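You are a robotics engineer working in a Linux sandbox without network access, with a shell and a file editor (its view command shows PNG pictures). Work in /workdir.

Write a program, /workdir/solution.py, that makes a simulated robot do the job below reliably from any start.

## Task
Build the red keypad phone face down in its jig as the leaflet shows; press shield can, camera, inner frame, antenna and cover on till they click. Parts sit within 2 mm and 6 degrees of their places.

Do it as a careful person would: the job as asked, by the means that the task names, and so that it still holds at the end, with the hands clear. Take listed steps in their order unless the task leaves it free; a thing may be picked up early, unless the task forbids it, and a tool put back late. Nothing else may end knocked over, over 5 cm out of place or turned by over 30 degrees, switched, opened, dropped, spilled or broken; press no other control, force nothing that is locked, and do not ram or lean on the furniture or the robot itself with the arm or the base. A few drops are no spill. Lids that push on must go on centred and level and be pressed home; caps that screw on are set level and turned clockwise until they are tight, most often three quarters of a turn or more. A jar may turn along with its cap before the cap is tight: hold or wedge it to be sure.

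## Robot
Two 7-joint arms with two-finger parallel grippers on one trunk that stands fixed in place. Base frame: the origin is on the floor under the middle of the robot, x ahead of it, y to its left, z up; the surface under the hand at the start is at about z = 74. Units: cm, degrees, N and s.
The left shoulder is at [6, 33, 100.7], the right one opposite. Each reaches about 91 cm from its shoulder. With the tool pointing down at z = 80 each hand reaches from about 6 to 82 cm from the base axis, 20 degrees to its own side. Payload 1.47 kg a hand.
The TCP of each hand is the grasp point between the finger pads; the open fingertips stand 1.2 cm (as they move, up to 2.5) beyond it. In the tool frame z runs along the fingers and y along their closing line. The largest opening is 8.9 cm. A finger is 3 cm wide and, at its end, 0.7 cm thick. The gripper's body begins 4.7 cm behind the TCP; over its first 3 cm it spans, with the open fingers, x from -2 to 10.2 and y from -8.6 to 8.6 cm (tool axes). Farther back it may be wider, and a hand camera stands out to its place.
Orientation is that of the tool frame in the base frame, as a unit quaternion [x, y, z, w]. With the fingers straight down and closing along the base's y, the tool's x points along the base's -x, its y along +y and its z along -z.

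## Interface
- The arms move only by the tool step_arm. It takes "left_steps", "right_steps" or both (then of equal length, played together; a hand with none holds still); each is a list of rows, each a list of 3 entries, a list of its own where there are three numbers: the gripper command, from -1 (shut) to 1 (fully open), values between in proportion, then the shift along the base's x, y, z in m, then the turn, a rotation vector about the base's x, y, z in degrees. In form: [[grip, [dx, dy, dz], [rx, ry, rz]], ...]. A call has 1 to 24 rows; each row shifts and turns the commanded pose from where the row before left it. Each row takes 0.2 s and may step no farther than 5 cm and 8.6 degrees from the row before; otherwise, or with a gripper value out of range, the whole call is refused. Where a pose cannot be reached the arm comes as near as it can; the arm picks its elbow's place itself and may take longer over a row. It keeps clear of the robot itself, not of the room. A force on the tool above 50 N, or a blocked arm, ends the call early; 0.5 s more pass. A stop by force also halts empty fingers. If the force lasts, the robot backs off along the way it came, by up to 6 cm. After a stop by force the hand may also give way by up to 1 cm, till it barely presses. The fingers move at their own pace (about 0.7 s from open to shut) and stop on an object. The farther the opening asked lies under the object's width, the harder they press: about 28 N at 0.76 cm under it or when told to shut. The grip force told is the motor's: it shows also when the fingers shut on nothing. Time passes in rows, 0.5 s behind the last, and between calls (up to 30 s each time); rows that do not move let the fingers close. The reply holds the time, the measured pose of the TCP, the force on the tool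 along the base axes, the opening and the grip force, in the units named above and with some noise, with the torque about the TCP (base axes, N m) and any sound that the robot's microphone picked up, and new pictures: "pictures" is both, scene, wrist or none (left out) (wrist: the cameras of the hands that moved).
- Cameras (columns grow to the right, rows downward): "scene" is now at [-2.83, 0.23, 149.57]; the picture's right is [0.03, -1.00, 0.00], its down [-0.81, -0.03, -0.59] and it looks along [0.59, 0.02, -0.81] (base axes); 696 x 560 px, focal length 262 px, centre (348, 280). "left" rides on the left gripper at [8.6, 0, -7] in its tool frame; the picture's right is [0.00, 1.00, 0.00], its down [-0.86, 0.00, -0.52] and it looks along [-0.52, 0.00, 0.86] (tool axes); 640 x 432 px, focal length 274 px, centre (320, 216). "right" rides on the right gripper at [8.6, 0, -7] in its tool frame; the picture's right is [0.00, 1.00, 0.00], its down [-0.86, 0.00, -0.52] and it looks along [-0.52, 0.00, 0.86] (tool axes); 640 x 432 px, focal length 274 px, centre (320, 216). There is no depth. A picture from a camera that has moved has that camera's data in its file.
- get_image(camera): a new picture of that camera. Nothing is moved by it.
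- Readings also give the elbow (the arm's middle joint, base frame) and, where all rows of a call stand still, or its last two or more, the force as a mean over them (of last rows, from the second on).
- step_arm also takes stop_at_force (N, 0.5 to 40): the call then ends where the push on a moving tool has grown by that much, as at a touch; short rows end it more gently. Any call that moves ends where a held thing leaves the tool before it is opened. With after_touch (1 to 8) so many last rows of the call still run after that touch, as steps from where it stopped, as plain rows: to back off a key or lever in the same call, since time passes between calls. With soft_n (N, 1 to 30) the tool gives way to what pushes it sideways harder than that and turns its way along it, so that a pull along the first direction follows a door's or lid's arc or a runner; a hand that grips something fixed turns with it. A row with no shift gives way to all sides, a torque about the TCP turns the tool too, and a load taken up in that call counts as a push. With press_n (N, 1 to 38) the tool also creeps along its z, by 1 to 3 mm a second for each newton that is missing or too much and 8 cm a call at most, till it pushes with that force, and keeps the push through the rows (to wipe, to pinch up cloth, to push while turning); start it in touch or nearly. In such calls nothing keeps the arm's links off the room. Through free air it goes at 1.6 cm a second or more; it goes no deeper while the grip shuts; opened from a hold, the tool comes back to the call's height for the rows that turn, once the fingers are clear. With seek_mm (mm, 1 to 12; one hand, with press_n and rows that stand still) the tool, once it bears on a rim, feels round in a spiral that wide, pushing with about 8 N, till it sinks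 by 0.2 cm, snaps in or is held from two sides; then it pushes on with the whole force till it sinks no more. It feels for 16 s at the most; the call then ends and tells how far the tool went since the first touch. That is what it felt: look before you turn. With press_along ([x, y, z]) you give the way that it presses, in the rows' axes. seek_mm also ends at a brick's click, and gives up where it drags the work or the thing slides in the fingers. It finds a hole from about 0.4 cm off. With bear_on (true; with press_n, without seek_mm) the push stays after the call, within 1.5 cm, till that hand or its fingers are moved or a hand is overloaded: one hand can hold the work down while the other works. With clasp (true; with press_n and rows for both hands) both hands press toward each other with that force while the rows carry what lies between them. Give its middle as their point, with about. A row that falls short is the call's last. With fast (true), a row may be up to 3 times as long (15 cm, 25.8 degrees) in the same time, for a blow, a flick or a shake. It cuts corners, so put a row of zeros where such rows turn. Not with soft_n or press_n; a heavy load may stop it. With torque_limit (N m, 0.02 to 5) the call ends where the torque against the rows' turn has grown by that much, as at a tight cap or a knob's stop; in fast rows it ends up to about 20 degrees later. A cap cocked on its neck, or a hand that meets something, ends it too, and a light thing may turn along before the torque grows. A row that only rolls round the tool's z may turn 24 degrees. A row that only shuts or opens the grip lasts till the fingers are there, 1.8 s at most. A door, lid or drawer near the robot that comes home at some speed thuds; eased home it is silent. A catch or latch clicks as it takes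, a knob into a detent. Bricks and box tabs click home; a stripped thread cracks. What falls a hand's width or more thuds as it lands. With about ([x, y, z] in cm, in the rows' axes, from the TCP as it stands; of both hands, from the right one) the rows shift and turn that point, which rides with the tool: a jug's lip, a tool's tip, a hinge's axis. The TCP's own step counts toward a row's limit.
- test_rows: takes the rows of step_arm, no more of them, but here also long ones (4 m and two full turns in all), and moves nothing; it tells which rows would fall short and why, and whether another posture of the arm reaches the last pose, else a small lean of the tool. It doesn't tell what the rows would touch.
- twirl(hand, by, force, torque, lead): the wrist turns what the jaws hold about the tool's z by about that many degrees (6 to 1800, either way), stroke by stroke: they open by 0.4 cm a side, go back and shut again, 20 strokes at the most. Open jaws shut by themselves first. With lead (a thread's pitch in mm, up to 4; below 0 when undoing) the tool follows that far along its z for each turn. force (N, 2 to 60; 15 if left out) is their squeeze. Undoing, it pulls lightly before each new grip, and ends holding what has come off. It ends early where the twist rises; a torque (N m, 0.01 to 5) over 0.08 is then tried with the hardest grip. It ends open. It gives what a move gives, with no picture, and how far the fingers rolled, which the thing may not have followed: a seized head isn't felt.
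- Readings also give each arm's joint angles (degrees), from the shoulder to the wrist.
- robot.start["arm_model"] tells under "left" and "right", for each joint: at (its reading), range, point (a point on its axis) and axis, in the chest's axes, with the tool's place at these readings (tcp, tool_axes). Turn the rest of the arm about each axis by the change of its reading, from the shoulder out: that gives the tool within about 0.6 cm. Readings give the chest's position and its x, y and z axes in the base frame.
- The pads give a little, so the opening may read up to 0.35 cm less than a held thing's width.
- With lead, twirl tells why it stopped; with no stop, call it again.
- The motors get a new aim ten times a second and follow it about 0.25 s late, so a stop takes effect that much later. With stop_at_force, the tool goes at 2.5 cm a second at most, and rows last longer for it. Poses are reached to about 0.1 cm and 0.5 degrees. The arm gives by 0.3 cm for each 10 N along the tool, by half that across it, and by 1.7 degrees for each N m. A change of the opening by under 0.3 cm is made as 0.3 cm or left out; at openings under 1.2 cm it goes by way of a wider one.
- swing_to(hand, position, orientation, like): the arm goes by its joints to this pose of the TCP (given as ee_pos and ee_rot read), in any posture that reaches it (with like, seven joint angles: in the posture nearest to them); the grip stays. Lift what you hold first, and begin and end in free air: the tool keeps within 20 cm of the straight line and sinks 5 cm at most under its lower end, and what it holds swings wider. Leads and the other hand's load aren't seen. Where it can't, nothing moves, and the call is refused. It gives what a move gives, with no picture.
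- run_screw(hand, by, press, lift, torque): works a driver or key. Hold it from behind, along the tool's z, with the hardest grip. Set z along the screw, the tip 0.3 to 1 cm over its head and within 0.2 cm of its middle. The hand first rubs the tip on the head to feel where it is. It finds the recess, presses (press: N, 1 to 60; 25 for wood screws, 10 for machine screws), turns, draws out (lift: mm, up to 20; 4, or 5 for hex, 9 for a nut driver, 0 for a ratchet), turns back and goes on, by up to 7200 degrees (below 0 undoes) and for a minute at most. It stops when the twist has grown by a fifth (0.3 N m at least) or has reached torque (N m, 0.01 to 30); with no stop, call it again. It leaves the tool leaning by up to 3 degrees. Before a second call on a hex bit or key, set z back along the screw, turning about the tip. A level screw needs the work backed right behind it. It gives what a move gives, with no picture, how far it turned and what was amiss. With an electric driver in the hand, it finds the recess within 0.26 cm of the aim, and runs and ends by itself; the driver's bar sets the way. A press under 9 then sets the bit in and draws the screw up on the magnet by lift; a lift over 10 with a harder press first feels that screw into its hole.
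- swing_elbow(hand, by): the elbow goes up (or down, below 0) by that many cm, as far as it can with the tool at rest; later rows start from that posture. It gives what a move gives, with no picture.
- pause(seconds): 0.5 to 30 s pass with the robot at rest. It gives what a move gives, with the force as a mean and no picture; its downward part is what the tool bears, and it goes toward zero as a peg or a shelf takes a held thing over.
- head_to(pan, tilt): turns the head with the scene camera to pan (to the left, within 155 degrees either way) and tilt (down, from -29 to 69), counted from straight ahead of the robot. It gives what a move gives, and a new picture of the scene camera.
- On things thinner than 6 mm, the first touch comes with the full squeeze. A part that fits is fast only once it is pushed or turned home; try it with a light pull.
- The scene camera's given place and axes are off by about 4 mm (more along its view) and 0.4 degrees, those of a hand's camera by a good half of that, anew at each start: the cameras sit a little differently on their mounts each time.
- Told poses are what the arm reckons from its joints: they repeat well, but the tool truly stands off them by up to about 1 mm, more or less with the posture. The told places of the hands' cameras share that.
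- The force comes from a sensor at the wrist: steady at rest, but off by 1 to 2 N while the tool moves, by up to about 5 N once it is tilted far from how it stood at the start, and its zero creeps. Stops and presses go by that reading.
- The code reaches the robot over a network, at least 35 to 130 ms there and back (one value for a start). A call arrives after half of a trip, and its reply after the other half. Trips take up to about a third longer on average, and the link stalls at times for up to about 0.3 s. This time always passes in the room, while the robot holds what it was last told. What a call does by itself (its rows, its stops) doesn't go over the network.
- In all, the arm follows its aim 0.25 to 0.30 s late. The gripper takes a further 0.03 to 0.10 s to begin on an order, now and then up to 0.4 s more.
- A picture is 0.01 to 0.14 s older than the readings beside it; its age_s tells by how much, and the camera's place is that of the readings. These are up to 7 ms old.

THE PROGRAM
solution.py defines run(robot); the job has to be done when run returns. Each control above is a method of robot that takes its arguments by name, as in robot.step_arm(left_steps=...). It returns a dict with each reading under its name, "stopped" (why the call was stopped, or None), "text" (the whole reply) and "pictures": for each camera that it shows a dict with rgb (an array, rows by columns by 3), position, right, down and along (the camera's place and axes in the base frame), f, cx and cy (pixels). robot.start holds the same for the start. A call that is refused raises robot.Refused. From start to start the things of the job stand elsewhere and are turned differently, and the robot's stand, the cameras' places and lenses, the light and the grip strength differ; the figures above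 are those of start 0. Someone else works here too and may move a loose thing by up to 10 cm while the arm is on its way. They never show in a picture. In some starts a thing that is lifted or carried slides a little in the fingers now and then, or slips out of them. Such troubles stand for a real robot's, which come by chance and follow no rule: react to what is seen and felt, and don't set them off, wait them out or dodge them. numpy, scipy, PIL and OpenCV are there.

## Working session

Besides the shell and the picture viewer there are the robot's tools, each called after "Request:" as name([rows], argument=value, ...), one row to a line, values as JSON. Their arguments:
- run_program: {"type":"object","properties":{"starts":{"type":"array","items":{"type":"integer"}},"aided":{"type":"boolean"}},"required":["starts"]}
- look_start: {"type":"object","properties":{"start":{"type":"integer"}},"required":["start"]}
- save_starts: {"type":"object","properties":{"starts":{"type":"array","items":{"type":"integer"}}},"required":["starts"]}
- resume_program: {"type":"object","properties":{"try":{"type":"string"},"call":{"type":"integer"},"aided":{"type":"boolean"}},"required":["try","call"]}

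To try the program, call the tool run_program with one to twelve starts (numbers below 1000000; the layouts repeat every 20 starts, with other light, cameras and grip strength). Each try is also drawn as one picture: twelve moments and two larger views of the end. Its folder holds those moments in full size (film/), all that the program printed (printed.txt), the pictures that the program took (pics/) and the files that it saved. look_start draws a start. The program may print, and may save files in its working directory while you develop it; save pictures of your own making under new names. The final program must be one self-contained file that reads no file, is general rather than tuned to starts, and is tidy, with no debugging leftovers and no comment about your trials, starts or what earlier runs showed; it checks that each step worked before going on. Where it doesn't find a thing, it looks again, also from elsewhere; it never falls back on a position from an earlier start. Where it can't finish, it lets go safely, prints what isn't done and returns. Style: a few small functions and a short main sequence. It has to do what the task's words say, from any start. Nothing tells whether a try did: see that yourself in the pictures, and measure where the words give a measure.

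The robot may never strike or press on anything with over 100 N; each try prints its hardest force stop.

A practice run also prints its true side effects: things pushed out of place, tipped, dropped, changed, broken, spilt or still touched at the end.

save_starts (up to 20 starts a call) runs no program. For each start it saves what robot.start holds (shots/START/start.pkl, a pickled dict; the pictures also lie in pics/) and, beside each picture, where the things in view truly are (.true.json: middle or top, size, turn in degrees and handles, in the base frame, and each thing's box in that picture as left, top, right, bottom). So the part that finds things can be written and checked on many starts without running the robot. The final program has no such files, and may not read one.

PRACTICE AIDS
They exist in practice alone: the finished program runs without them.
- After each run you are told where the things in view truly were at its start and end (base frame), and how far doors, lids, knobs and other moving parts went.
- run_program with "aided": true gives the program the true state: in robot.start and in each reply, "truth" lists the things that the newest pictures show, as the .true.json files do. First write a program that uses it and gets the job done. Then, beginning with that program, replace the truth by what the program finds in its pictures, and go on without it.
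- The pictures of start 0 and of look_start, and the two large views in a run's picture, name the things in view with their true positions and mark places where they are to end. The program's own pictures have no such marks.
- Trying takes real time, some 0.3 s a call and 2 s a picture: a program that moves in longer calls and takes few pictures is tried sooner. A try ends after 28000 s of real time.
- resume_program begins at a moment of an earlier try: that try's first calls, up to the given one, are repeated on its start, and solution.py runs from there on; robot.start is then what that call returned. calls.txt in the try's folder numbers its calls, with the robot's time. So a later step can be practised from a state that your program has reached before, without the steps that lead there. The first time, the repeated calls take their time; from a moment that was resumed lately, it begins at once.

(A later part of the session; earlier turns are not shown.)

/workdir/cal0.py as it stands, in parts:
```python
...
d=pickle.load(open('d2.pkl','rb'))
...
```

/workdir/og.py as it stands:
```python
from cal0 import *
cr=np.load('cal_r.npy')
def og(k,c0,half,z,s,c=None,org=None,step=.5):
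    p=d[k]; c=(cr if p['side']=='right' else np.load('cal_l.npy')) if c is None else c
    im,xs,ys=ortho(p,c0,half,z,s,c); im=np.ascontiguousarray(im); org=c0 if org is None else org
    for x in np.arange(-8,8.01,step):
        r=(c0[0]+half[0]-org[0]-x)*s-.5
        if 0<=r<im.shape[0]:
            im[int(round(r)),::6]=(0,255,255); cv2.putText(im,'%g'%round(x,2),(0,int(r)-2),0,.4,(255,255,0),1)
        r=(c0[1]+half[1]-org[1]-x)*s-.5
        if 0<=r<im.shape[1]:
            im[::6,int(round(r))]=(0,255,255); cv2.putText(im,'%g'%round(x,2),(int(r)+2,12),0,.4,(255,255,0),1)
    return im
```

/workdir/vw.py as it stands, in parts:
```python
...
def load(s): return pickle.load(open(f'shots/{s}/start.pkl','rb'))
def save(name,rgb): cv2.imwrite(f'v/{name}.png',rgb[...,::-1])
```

View /workdir/v/a.png

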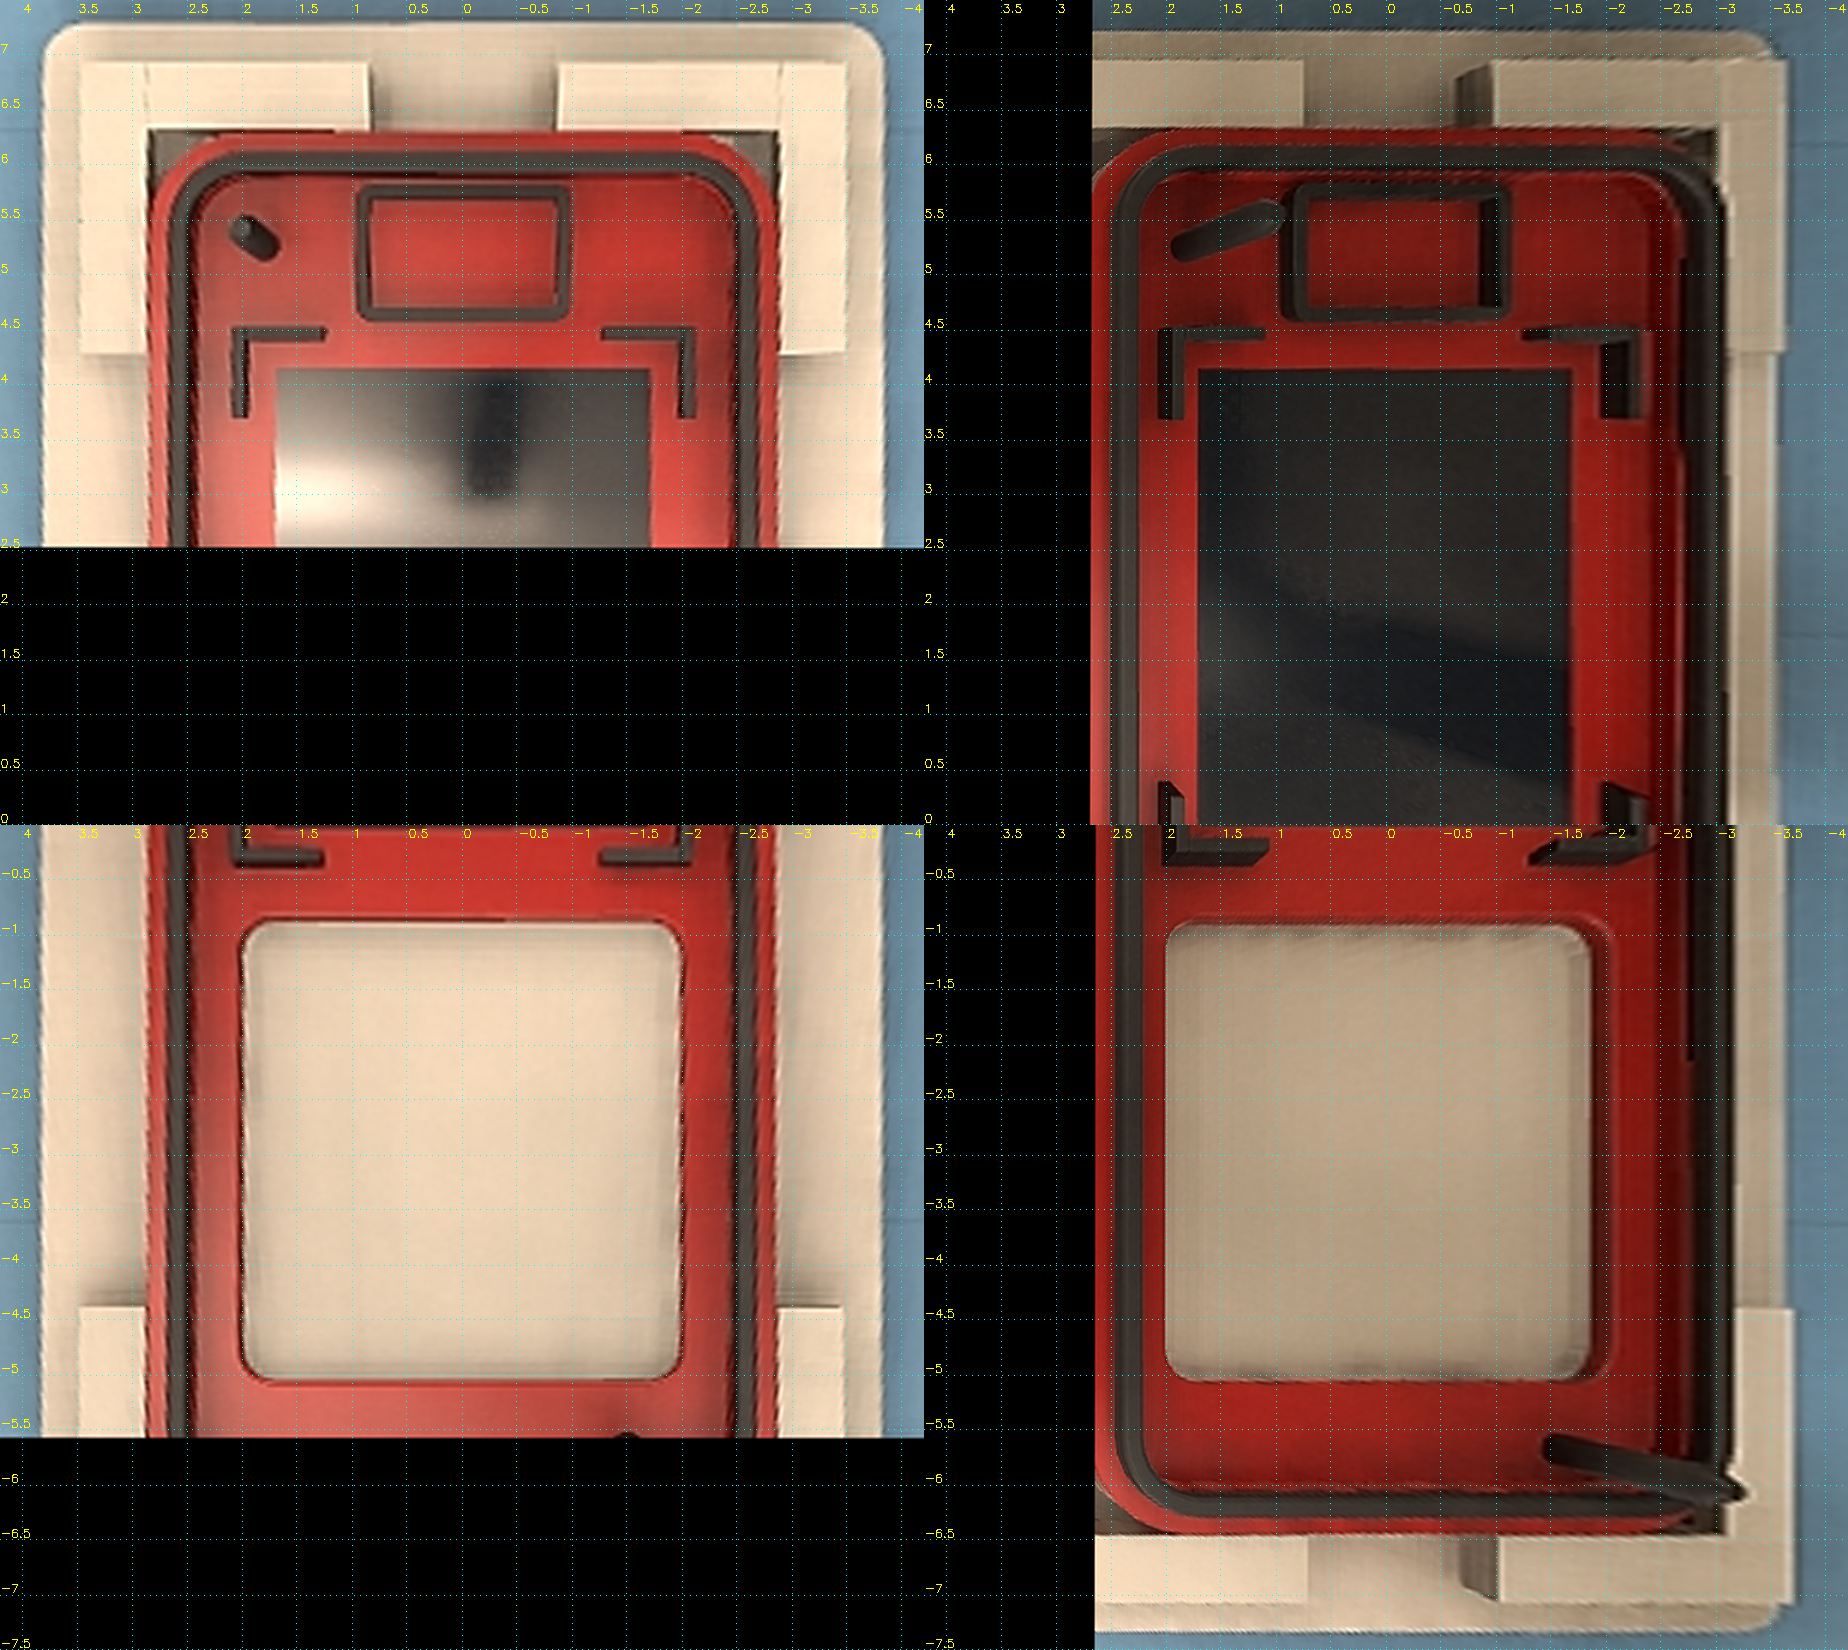

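```bash
cd /workdir; sed -i 's/if 0<=r<im.shape\[0\]:/if 0<=r<im.shape[0]-1:/; s/if 0<=r<im.shape\[1\]:/if 0<=r<im.shape[1]-1:/' og.py; python3 -c "
from og import *
o=(49.5,12.5); f=(55.1,7.0)
save('a',np.hstack([np.vstack([og('boardB_l_0_0_0',(52.75,12.5),(3.25,3),75.458,110,org=o),og('boardA_l_0_0_0',(46.25,12.5),(3.25,3),75.458,110,org=o)]),np.vstack([og('screen_l_0_0_7',(36,12.5),(3.25,3),75.65,110),og('battery_l_0_0_7',(36,4),(3.25,3),75.83,110)]),np.vstack([og('keymat_r_0_0_7',(38,-16.54),(3.25,3),75.69,110),og('can_r_0_0_0',(54,-16.536),(1.625,3),75.327,110),og('card_r_0_0_0',(39.5,-25.04),(1.625,3),75.3,110)[:357],np.zeros((1,660,3),'uint8')])]))
"
```

```text
(no output)
```

View /workdir/v/a.png

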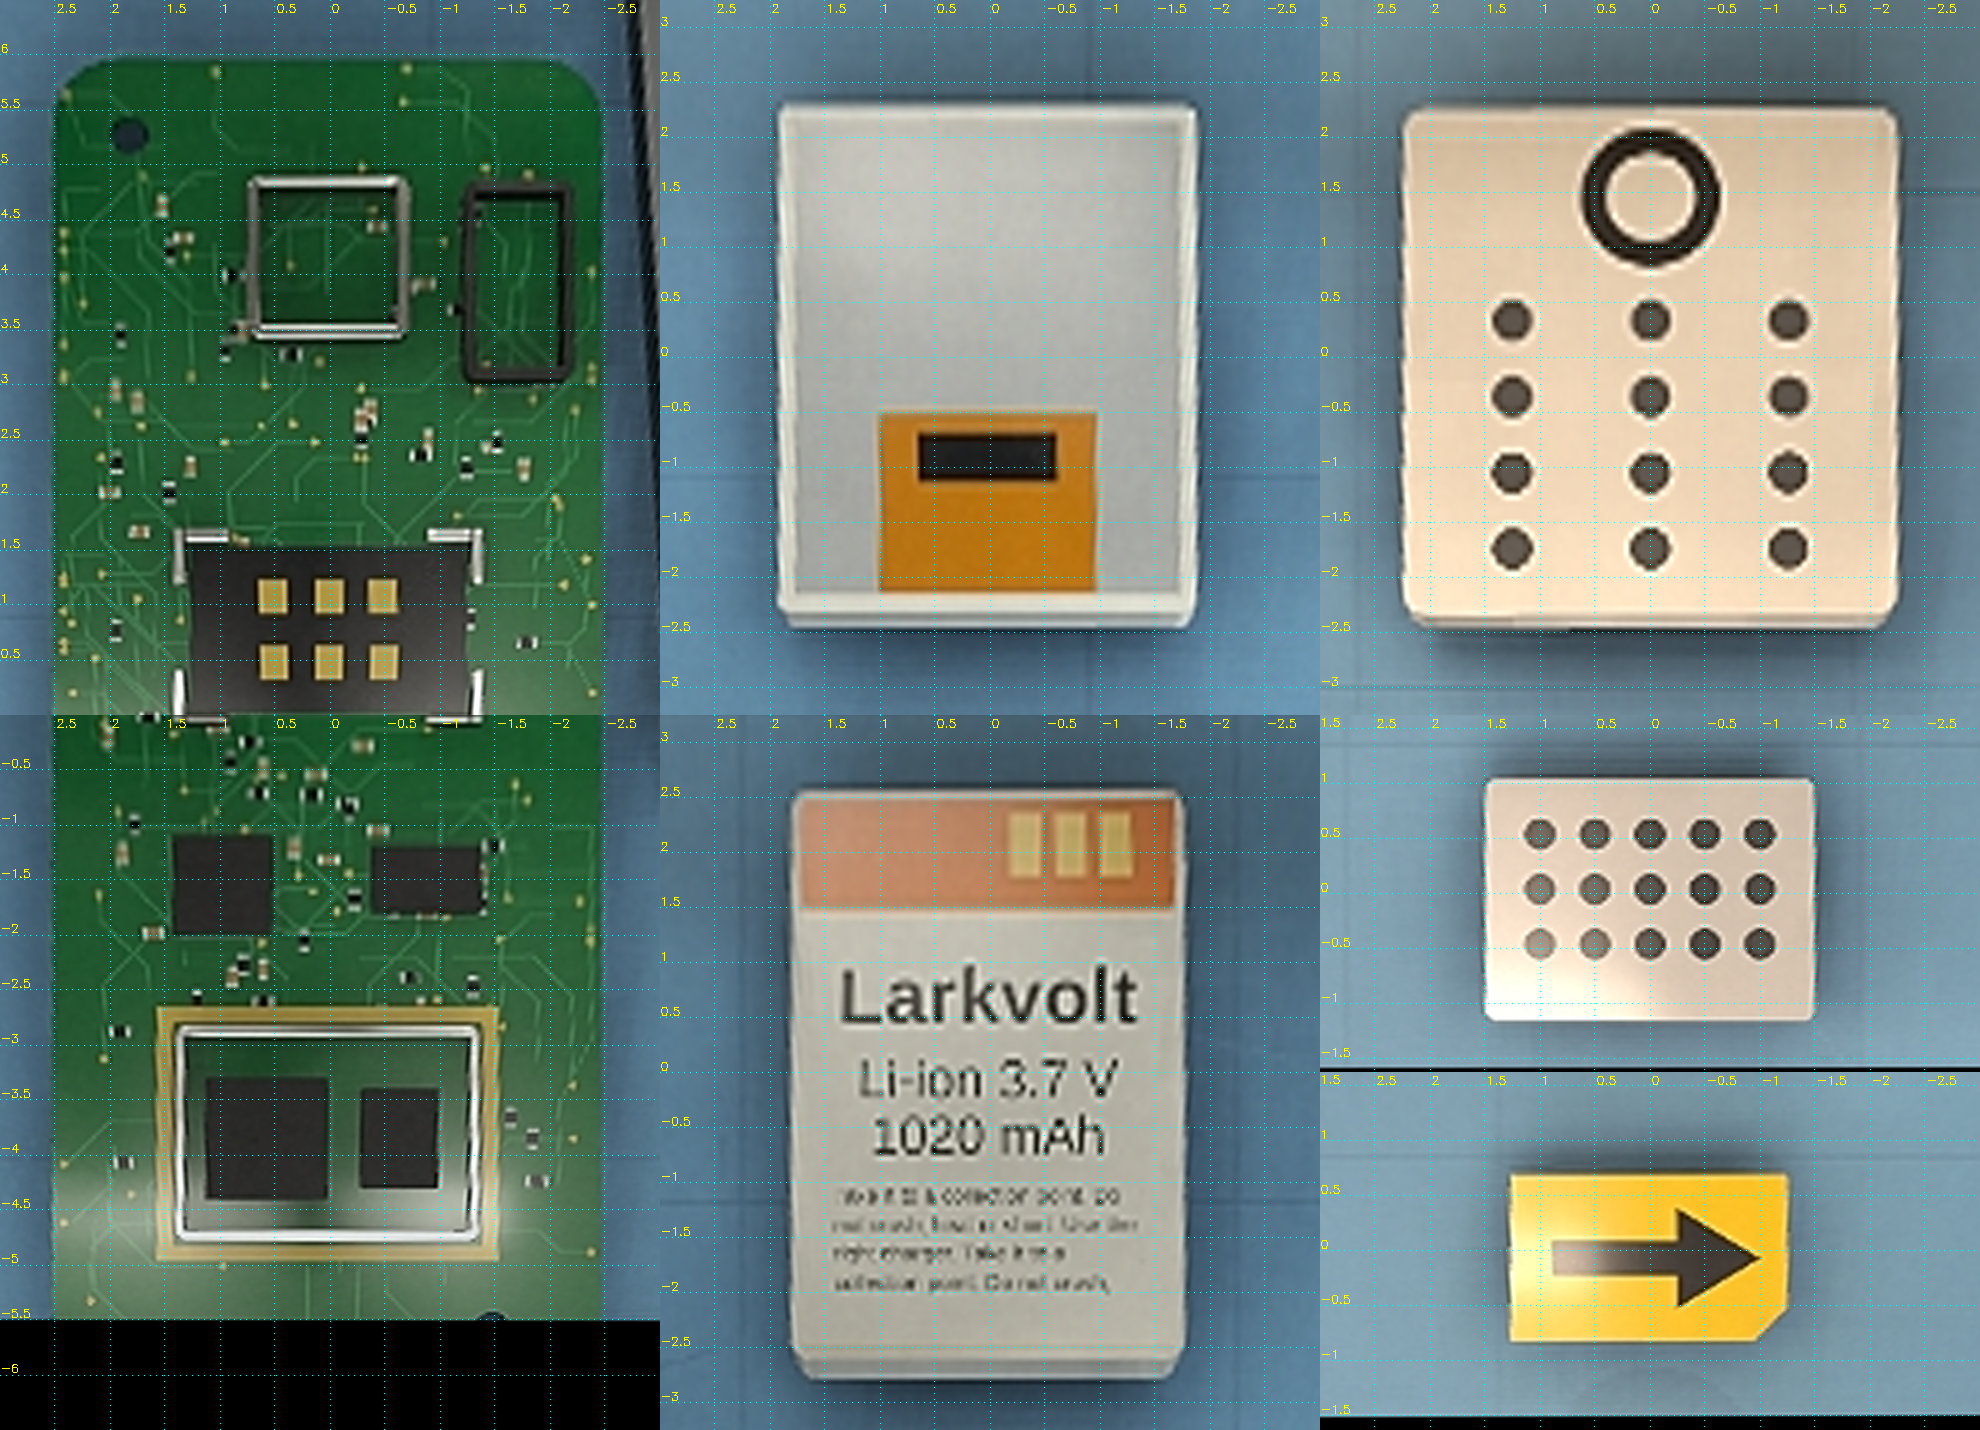

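```bash
cd /workdir; cat >> og.py <<'E'
def ogr(k,c0,yaw,half,z,s,off=(0,0),step=.5):
    p=dict(d[k]); Rz=Rot.from_euler('z',-yaw,degrees=True); C=np.r_[c0,0]
    for a in('right','down','along'): p[a]=Rz.apply(p[a])
    p['position']=Rz.apply(np.array(p['position'])-C); d['tmp']=p
    return og('tmp',off,half,z,s,org=(0,0),step=step)
E
python3 -c "
from og import *
f=(55.1,7.0)
A=np.vstack([ogr('frameC_l_0_0_0',f,3,(3.25,3),75.15,110,(3.25,0)),ogr('frameA_l_0_0_0',f,3,(3.25,3),75.15,110,(-3.25,0))])
B=ogr('cover_l_0_0_0',(46.4,26),-90,(6.5,3),76.13,110)
sm=[('earpiece',(46.92,-24.54),75.62),('loudspeaker',(46.95,-16.54),75.62),('motor',(53.9,-24.54),75.87),('antenna',(53.9,-32.04),75.72)]
C=np.vstack([ogr(n+'_r_0_0_0',c,0,(1.1,1.8),z,160,step=.2) for n,c,z in sm]+[np.zeros((22,576,3),'uint8')])
save('a',np.hstack([A,B,C]))
"
```

```text
(no output)
```

View /workdir/v/a.png

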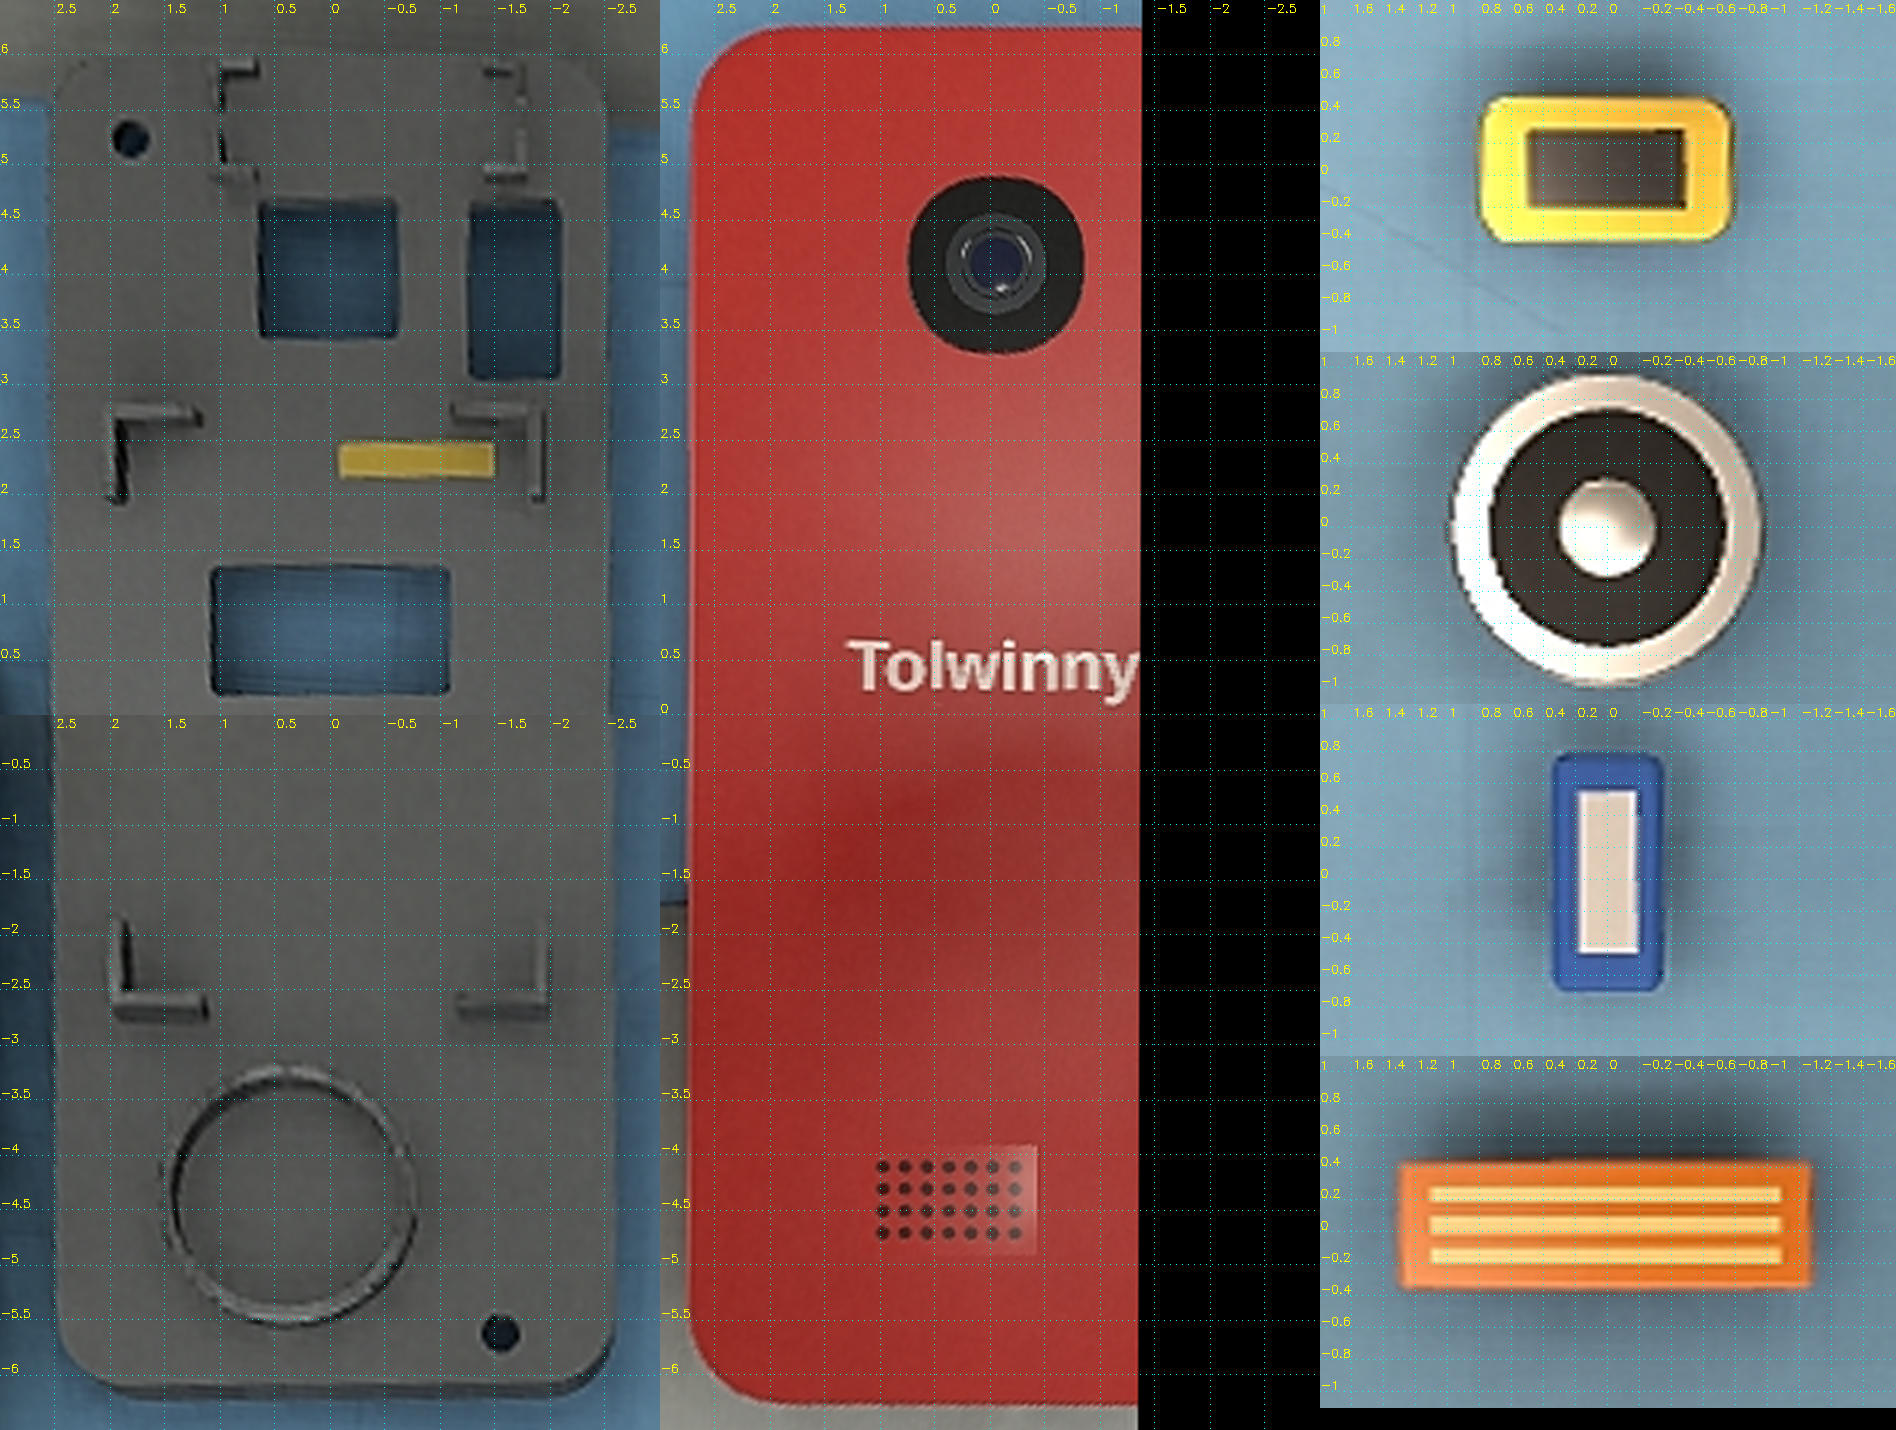

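```bash
mkdir -p /workdir/src; cd /workdir; cat > src/a_shapes.py <<'E'
"""Builds the red keypad phone in its jig.

Every part is described by its outline and print. Template matching finds a part, and fitting the
description's edges to pictures of a hand camera measures it. Lengths are in cm, angles in degrees.
A part's own frame has x towards the phone's earpiece end, y to the left and z = 0 in its top face.
"""
import cv2
import numpy as np
from scipy.spatial.transform import Rotation

# ---------------------------------------------------------------- what the parts look like

MAT, WHITE, BLACK = (100, 145, 185), (220, 215, 200), (35, 35, 35)
RED, GREEN, BLUE = (175, 40, 38), (35, 105, 55), (50, 85, 170)
GOLD, YELLOW, ORANGE = (205, 170, 70), (235, 195, 45), (220, 120, 40)
GREY, SILVER, CREAM = (100, 100, 100), (180, 180, 180), (240, 200, 120)


def box(x, y, long, wide, radius=0.0):
    """The corners of a rounded rectangle, counter-clockwise."""
    arc = np.linspace(0, np.pi / 2, 7 if radius else 1)
    corners = []
    for k, sign in enumerate(((1, 1), (-1, 1), (-1, -1), (1, -1))):
        middle = np.array([x, y]) + np.array(sign) * (np.array([long, wide]) / 2 - radius)
        corners.append(middle + radius * np.c_[np.cos(arc + k * np.pi / 2), np.sin(arc + k * np.pi / 2)])
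    return np.vstack(corners)


def disc(x, y, diameter):
    return box(x, y, diameter, diameter, diameter / 2)


def patch(polygon, colour, z=0.0, depth=0.0):
    """A flat print (no depth), a solid that reaches down from z, or a hole (no colour)."""
    return np.array(polygon, float), colour, z, depth


class Shape:
    """Patches, the first being the body, and points along their edges."""

    def __init__(self, *patches):
        self.patches = patches
        self.size = np.ptp(patches[0][0], axis=0)
        self.height = patches[0][3]
        spacing = np.clip(self.size.max() / 50, 0.06, 0.14)
        rows = []
        for index, (polygon, colour, z, depth) in enumerate(patches):
            points, normals = along_edges(polygon, spacing)
            tone = np.zeros((len(points), 3))
            if not depth:
                tone = self.colour_at(points + 0.03 * normals) - self.colour_at(points - 0.03 * normals)
            ones = np.ones(len(points))
            rows.append(np.c_[points, z * ones, normals * (1 if colour else -1), depth * ones, tone, index * ones])
        rows = np.vstack(rows)
        rows = rows[(rows[:, 5] > 0) | rows[:, 6:9].any(axis=1)]
        self.points, self.normals = rows[:, :3], np.c_[rows[:, 3:5], np.zeros(len(rows))]
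        self.depths, self.index = rows[:, 5], rows[:, 9]
        self.tones = rows[:, 6:9] / np.maximum(np.linalg.norm(rows[:, 6:9], axis=1, keepdims=True), 1)

    def colour_at(self, points):
        colours = np.tile(np.array(MAT, float), (len(points), 1))
        for polygon, colour, _, _ in self.patches:
            inside = [cv2.pointPolygonTest(polygon.astype('f4'), tuple(p), False) > 0 for p in points]
            colours[inside] = colour or MAT
        return colours


def along_edges(polygon, spacing):
    """Evenly spaced points on a polygon and their outward normals."""
    sides = np.roll(polygon, -1, axis=0) - polygon
    lengths = np.linalg.norm(sides, axis=1)
    ends = np.cumsum(lengths)
    count = max(8, 4 * round(ends[-1] / spacing / 4))
    at = (np.arange(count) + 0.5) * ends[-1] / count
    side = np.searchsorted(ends, at)
    tangents = sides[side] / lengths[side, None]
    return polygon[side] + tangents * (at - ends[side] + lengths[side])[:, None], tangents[:, ::-1] * (1, -1)

E
cat > src/b_models.py <<'E'

PIN_HOLES = ((5.3, 1.8), (-5.65, -1.55))
SHAPES = {
    'jig': Shape(patch(box(0, 0, 14.6, 7.6, 0.5), WHITE, -0.16, 0.6),
                 patch(box(0, 0, 12.6, 5.6, 0.8), RED, 0.25, 0.4),
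                 patch(box(2.1, 0, 4.1, 3.4), BLACK),
                 patch(box(-3.0, 0, 4.2, 4.04, 0.3), None, 0, 0.16)),
    'keymat': Shape(patch(box(0, 0, 4.6, 4.5, 0.2), WHITE, 0, 0.15),
                    patch(disc(1.5, 0, 1.26), BLACK), patch(disc(1.5, 0, 0.84), WHITE),
                    *[patch(disc(0.39 - 0.69 * i, 1.25 * j, 0.37), GREY) for i in range(4) for j in (-1, 0, 1)]),
    'screen': Shape(patch(box(0, 0, 4.6, 3.8, 0.1), WHITE, 0, 0.3),
                    patch(box(0, 0, 4.3, 3.5), SILVER),
                    patch(box(-1.33, 0, 1.64, 2.0), ORANGE), patch(box(-0.91, 0, 0.45, 1.26), BLACK)),
    'earpiece': Shape(patch(box(0, 0, 0.9, 1.6, 0.25), GOLD, 0, 0.4), patch(box(0, 0, 0.5, 1.0), BLACK)),
    'main board': Shape(patch(box(0, 0, 11.96, 4.96, 0.6), GREEN, 0, 0.12),
                        patch(box(0.8, 0, 1.5, 2.5), BLACK),
                        *[patch(box(0.8 + i, 0.5 * j, 0.32, 0.26), GOLD) for i in (-0.3, 0.3) for j in (-1, 0, 1)],
                        patch(box(-1.55, 0.95, 0.9, 0.9), BLACK, 0.05, 0.05),
                        patch(box(-1.5, -0.9, 0.6, 1.0), BLACK, 0.05, 0.05),
                        patch(box(3.95, -1.7, 1.8, 1.0, 0.15), BLACK, 0.25, 0.25),
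                        patch(box(-3.8, 0, 2.3, 3.1), GOLD),
                        patch(box(-3.85, 0.55, 1.1, 1.1), BLACK, 0.05, 0.05),
                        patch(box(-3.85, -0.65, 0.9, 0.7), BLACK, 0.05, 0.05),
                        *[patch(disc(x, y, 0.34), None, 0, 0.12) for x, y in PIN_HOLES]),
    'shield can': Shape(patch(box(0, 0, 2.2, 3.0, 0.1), SILVER, 0, 0.3),
                        *[patch(disc(0.1 + 0.5 * i, 0.5 * j, 0.28), GREY) for i in (-1, 0, 1) for j in range(-2, 3)]),
    'camera': Shape(patch(box(0, 0, 1.2, 1.2, 0.05), BLACK, 0, 0.6), patch(disc(0, 0, 0.84), BLACK, 0.3, 0.3)),
    'sim card': Shape(patch([(0.75, 1.25), (-0.75, 1.25), (-0.75, -0.95), (-0.45, -1.25), (0.75, -1.25)],
                            YELLOW, 0, 0.08),
                      patch([(0, -1.0), (0.45, -0.25), (0.15, -0.25), (0.15, 0.88), (-0.15, 0.88),
                             (-0.15, -0.25), (-0.45, -0.25)], BLACK)),
    'motor': Shape(patch(box(0, 0, 1.5, 0.7, 0.12), BLUE, 0, 0.65), patch(box(0, 0, 1.0, 0.36), WHITE)),
    'inner frame': Shape(patch(box(0, 0, 12.1, 5.1, 0.6), GREY, 0, 0.55),
                         patch(box(4.1, 0, 1.28, 1.28, 0.1), None, 0, 0.1),
                         patch(box(3.9, -1.7, 1.64, 0.84, 0.1), None, 0, 0.1),
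                         patch(box(0.8, 0, 1.16, 2.16, 0.1), None, 0, 0.1),
                         patch(box(2.35, -0.8, 0.3, 1.4), GOLD),
                         *[patch(disc(x, y, 0.34), BLACK) for x, y in PIN_HOLES]),
    'antenna': Shape(patch(box(0, 0, 0.8, 2.6, 0.05), ORANGE, 0, 0.5),
                     *[patch(box(x, 0, 0.1, 2.2), CREAM) for x in (-0.19, 0, 0.19)]),
    'loudspeaker': Shape(patch(disc(0, 0, 2.0), SILVER, 0, 0.36),
                         patch(disc(0, 0, 1.48), BLACK), patch(disc(0, 0, 0.6), SILVER)),
    'battery': Shape(patch(box(0, 0, 5.2, 3.6, 0.2), WHITE, 0, 0.5),
                     patch(box(2.0, 0, 1.0, 3.4), ORANGE),
                     *[patch(box(2.08, y, 0.58, 0.28), CREAM) for y in (-0.33, -0.74, -1.15)]),
    'cover': Shape(patch(box(0, 0, 12.6, 5.6, 0.8), RED, 0, 1.5),
                   patch(box(4.1, 0, 1.6, 1.6, 0.7), BLACK),
                   *[patch(disc(-4.4 + x, 0.4 + 0.2 * j, 0.12), BLACK) for x in (-0.3, -0.1, 0.1, 0.3) for j in range(-3, 4)]),
}

E
cat > src/c_vision.py <<'E'

# ---------------------------------------------------------------- poses and pictures


def pose(position=(0, 0, 0), turn=(0, 0, 0)):
    """A 4 x 4 pose from a position and a rotation vector."""
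    matrix = np.eye(4)
    matrix[:3, :3] = Rotation.from_rotvec(np.array(turn, float), degrees=True).as_matrix()
    matrix[:3, 3] = position
    return matrix


def flat(position, yaw=0.0):
    return pose(position, (0, 0, yaw))


def apply(matrix, points):
    return points @ matrix[:3, :3].T + matrix[:3, 3]


def turn_of(matrix):
    return Rotation.from_matrix(matrix[:3, :3]).as_rotvec(degrees=True)


def yaw_of(matrix):
    return np.degrees(np.arctan2(matrix[1, 0], matrix[0, 0]))


def tilt_of(matrix):
    return np.degrees(np.arccos(min(1.0, matrix[2, 2])))


inv = np.linalg.inv


class View:
    """A picture, its camera's pose, and boxes (pose, low corner, high corner) that block the sight."""

    def __init__(self, picture, mount=np.eye(4), blinds=()):
        self.rgb = cv2.GaussianBlur(picture['rgb'].astype('f4'), (0, 0), 0.6)
        self.told = pose(picture['position'])
        self.told[:3, :3] = Rotation.from_matrix(np.c_[picture['right'], picture['down'], picture['along']]).as_matrix()
        self.camera = self.told @ mount
        self.focal, self.centre = picture['f'], np.array([picture['cx'], picture['cy']]) - 0.5
        self.blinds = list(blinds)

    def project(self, points, camera=None):
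        local = apply(inv(self.camera if camera is None else camera), points)
        return self.focal * local[..., :2] / np.maximum(local[..., 2:], 1e-3) + self.centre

    def sees(self, points):
        pixels = self.project(points)
        seen = ((pixels > 3) & (pixels < np.array(self.rgb.shape[1::-1]) - 4)).all(axis=-1)
        for frame, low, high in self.blinds:
            eye = apply(inv(frame), self.camera[:3, 3])
            ray = apply(inv(frame), points) - eye + 1e-9
            one, other = (low - eye) / ray, (high - eye) / ray
            enters, leaves = np.minimum(one, other).max(axis=-1), np.maximum(one, other).min(axis=-1)
            seen &= (enters > leaves) | (enters > 1) | (leaves < 0)
        return seen

    def sample(self, pixels):
        pixels = pixels.astype('f4')
        return cv2.remap(self.rgb, pixels[..., 0], pixels[..., 1], cv2.INTER_LINEAR, borderMode=cv2.BORDER_REPLICATE)


def visible_edges(shape, place, view):
    """The edge points that a view shows: in the part's frame, as pixels, their normals there, their numbers."""
    eye = apply(inv(place), view.camera[:3, 3])
    points = shape.points.copy()
    wall_shows = ((eye - points) * shape.normals).sum(axis=1) > 0
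    points[:, 2] -= shape.depths * wall_shows
    numbers = np.flatnonzero(view.sees(apply(place, points)))
    points = points[numbers]
    pixels = view.project(apply(place, points))
    tangents = view.project(apply(place, points + 0.01 * np.cross((0, 0, 1), shape.normals[numbers]))) - pixels
    normals = tangents[:, ::-1] * (-1, 1) / np.linalg.norm(tangents, axis=1, keepdims=True)
    return points, pixels, normals, numbers


def edge_strength(view, pixels, normals, tones):
    """How fast the colour changes along the normals: in the print's sense, or in any for an outline."""
    change = view.sample(pixels + 0.7 * normals[:, None]) - view.sample(pixels - 0.7 * normals[:, None])
    printed = tones.any(axis=1)[:, None]
    return np.where(printed, np.einsum('ijk,ik->ij', change, tones), np.linalg.norm(change, axis=2))


def match_edges(shape, place, view, reach):
    """Pairs edge points with the nearest strong edges of the picture, up to reach pixels off."""
    points, pixels, normals, numbers = visible_edges(shape, place, view)
    if not len(points):
        return points, pixels, normals, np.zeros(0), numbers
    offsets = np.arange(-reach - 0.5, reach + 0.6, 0.5)
    strength = edge_strength(view, pixels[:, None] + offsets[:, None] * normals[:, None], normals, shape.tones[numbers])
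    before, here, after = strength[:, :-2], strength[:, 1:-1], strength[:, 2:]
    peaks = np.where((here > before) & (here >= after), here * np.exp(-(offsets[1:-1] / reach) ** 2), 0)
    best = np.arange(len(points)), peaks.argmax(axis=1)
    bend = np.minimum(before[best] - 2 * here[best] + after[best], -1e-6)
    shift = offsets[1:-1][best[1]] + 0.25 * np.clip((before[best] - after[best]) / bend, -1, 1)
    weights = np.clip((here[best] - 6) / 24, 0, 1) * (peaks[best] > 0)
    return points, pixels + shift[:, None] * normals, normals, weights, numbers


def fit(shape, guess, views, spread, mount_spread=(0,) * 6, reaches=(4, 3, 2, 1.5, 1.5)):
    """Fits a pose to the views. spread tells how far it may lie from the guess (3 shifts, 3 turns, in
    the part's axes), mount_spread how far the camera may sit from where the views have it.
    Returns the pose, the share of edge points that agree with it, and the change to the camera."""
    spread = np.r_[spread, mount_spread, [0.008] * 3 * len(views)]
    free = np.flatnonzero(spread)

    def unpack(values):
        full = np.zeros(len(spread))
        full[free] = values * spread[free]
        mount = pose(full[6:9], full[9:12])
        cameras = [pose(shake) @ camera @ mount for shake, camera in zip(full[12:].reshape(-1, 3), told)]
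        return guess @ pose(full[:3], full[3:6]), cameras, mount

    def misses(values):
        place, cameras, _ = unpack(values)
        return np.concatenate([((view.project(apply(place, points), camera) - targets) * normals).sum(axis=1)
                               for view, camera, (points, targets, normals, _, _) in zip(views, cameras, matches)])

    told = [view.camera for view in views]
    values = np.zeros(len(free))
    for reach in reaches:
        place, cameras, _ = unpack(values)
        for view, camera in zip(views, cameras):
            view.camera = camera
        matches = [match_edges(shape, place, view, reach) for view in views]
        strengths = np.concatenate([match[3] for match in matches])
        miss = misses(values)
        slopes = np.array([misses(values + step) - miss for step in 1e-3 * np.eye(len(free))]).T / 1e-3
        step = np.zeros(len(free))
        for _ in range(5):
            weights = strengths / (1 + ((miss + slopes @ step) / (0.25 * reach)) ** 2) / 0.6 ** 2
            step = -np.linalg.solve(slopes.T * weights @ slopes + np.eye(len(free)), slopes.T * weights @ miss + values)
        values = values + step
    for view, camera in zip(views, told):
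        view.camera = camera
    agree = (strengths > 0.1) & (np.abs(misses(values)) < 0.7)
    place, _, mount = unpack(values)
    return place, agree.sum() / max(len(agree), 20), mount

E
cat > dv.py <<'E'
import pickle,glob,re
for f in sorted(glob.glob('/workdir/src/[abc]_*.py')): exec(compile(open(f).read(),f,'exec'))
np.set_printoptions(precision=3,suppress=True,linewidth=200)
def save(name,rgb): cv2.imwrite(f'/workdir/v/{name}.png',np.clip(rgb,0,255).astype('uint8')[...,::-1])
def overlay(shape,place,view,size=450,margin=8):
    pts,px,nr,num=visible_edges(shape,place,view)
    allpx=view.project(apply(place,shape.points)); allpx=np.clip(allpx,0,[640,432])
    lo=allpx.min(0)-margin; hi=allpx.max(0)+margin; s=size/(hi-lo).max(); c=(lo+hi)/2
    M=np.array([[-s,0,size/2+s*c[0]],[0,-s,size/2+s*c[1]]])
    im=cv2.warpAffine(np.clip(view.rgb,0,255).astype('uint8'),M,(size,size),flags=cv2.INTER_CUBIC)
    if len(pts):
      _,tg,nr,w,_=match_edges(shape,place,view,1.5)
      for p,t,ww in zip(px,tg,w):
        q=M@np.r_[p,1]; ok=ww>.1 and np.linalg.norm(t-p)<.7
        cv2.circle(im,(int(q[0]*16),int(q[1]*16)),14,(0,255,0) if ok else (255,0,255),-1,cv2.LINE_AA,4)
    return im
def grid(ims,n):
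    ims=list(ims); ims+=[np.zeros_like(ims[0])]*(-len(ims)%n)
    return np.vstack([np.hstack(ims[i:i+n]) for i in range(0,len(ims),n)])
def tip(gap): return np.interp(gap,[0,1.2,2,3,4,5,5.6,7,8.9],[2.48,2.54,2.55,2.52,2.45,2.33,2.24,1.92,1.25])
def fblinds(tool,gap):
    out=[]
    for s in (1,-1):
        for lo,hi in (((-1.6,gap/2-.1,-3),(1.6,gap/2+.8,tip(gap)+.1)),((-1.6,gap/2,-6),(1.6,gap/2+1.5,tip(gap)-1.5)),((-1.8,gap/2-1,-6),(1.8,9,tip(gap)-4))):
            a=np.array([lo,hi],float); a[:,1]*=s; out.append((tool,a.min(0),a.max(0)))
    out.append((tool,np.array([-3,-9,-20.]),np.array([3,9,-4.5])))
    return out
def dataset(fn):
    d=pickle.load(open(fn,'rb')); V={}
    for k,p in d.items():
        c=np.load('/workdir/cal_%s.npy'%p['side'][0]); m=pose(c[:3],-np.degrees(c[3:6]))
        T=pose(p['tcp']); T[:3,:3]=Rotation.from_quat(p['q']).as_matrix()
        V[k]=View(p,m,fblinds(T,8.9)); V[k].side=p['side']
    return V
E
cat > t1.py <<'E'
from dv import *
import time
V=dataset('d2.pkl')
G={'jig':((49,-6.04,75.28),0,'r'),'keymat':((37.95,-16.54,75.69),0,'r'),'screen':((36,12.5,75.65),0,'l'),'earpiece':((46.92,-24.54,75.62),0,'r'),'main board':((49.5,12.5,75.458),0,'l'),'shield can':((53.95,-16.54,75.327),0,'r'),'camera':((33.7,-8.9,75.1),53,'r'),'sim card':((39.45,-25.04,75.3),0,'r'),'motor':((53.9,-24.54,75.87),0,'r'),'inner frame':((55.1,7,75.15),3,'l'),'antenna':((53.9,-32.04,75.72),0,'r'),'loudspeaker':((46.95,-16.54,75.62),0,'r'),'battery':((36,4,75.83),0,'l'),'cover':((46.4,26,76.13),-90,'l')}
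def near(n,side,P,dist=14.5):
    S=SHAPES[n]; out=[]
    for k,v in V.items():
        if v.side[0]!=side: continue
        if np.linalg.norm(v.camera[:3,3]-P[:3,3])<dist and v.sees(apply(P,S.points)).mean()>.5: out.append(k)
    return out
if __name__=='__main__':
  ims=[];out={}
  for n,(p,yaw,side) in G.items():
    P=flat(p,yaw); ks=near(n,side,P); t=time.time()
    P,q,_=fit(SHAPES[n],P,[V[k] for k in ks],(.3,.3,.3,0,0,3 if n!='loudspeaker' else 0),reaches=(4,4,3,3,2,1.5,1.5))
    print(n,len(ks),P[:3,3],yaw_of(P).round(2),q.round(2),round(time.time()-t,2)); out[n]=P
    ks.sort(key=lambda k:abs(np.linalg.norm((V[k].camera[:3,3]-P[:3,3])[:2])-8)+10*(not k.split('_')[3]=='0'))
    ims.append(overlay(SHAPES[n],P,V[ks[0]],470))
  save('a',grid(ims,4)); pickle.dump(out,open('poses2.pkl','wb'))
E
python3 t1.py
```

```text
jig 14 [49.011 -6.023 75.311] -0.13 0.56 0.81
keymat 7 [ 37.934 -16.531  75.698] -0.0 0.9 0.21
screen 4 [35.986 12.515 75.659] 0.02 0.96 0.1
earpiece 12 [ 46.957 -24.524  75.564] -0.23 0.83 0.29
main board 10 [49.472 12.522 75.466] 0.04 0.85 0.26
shield can 9 [ 53.953 -16.534  75.314] -0.02 0.98 0.21
camera 5 [33.672 -8.95  75.131] 53.11 0.66 0.05
sim card 10 [ 39.443 -25.02   75.337] 0.01 0.94 0.17
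motor 11 [ 53.949 -24.529  75.875] 0.08 0.68 0.16
inner frame 8 [55.088  6.972 75.092] 3.31 0.77 0.17
antenna 7 [ 53.949 -32.028  75.673] -0.03 0.91 0.12
loudspeaker 9 [ 46.952 -16.53   75.657] 0.0 0.67 0.14
battery 7 [35.985  4.004 75.809] -0.05 0.93 0.11
cover 6 [46.377 26.009 76.09 ] -90.27 0.87 0.12
```

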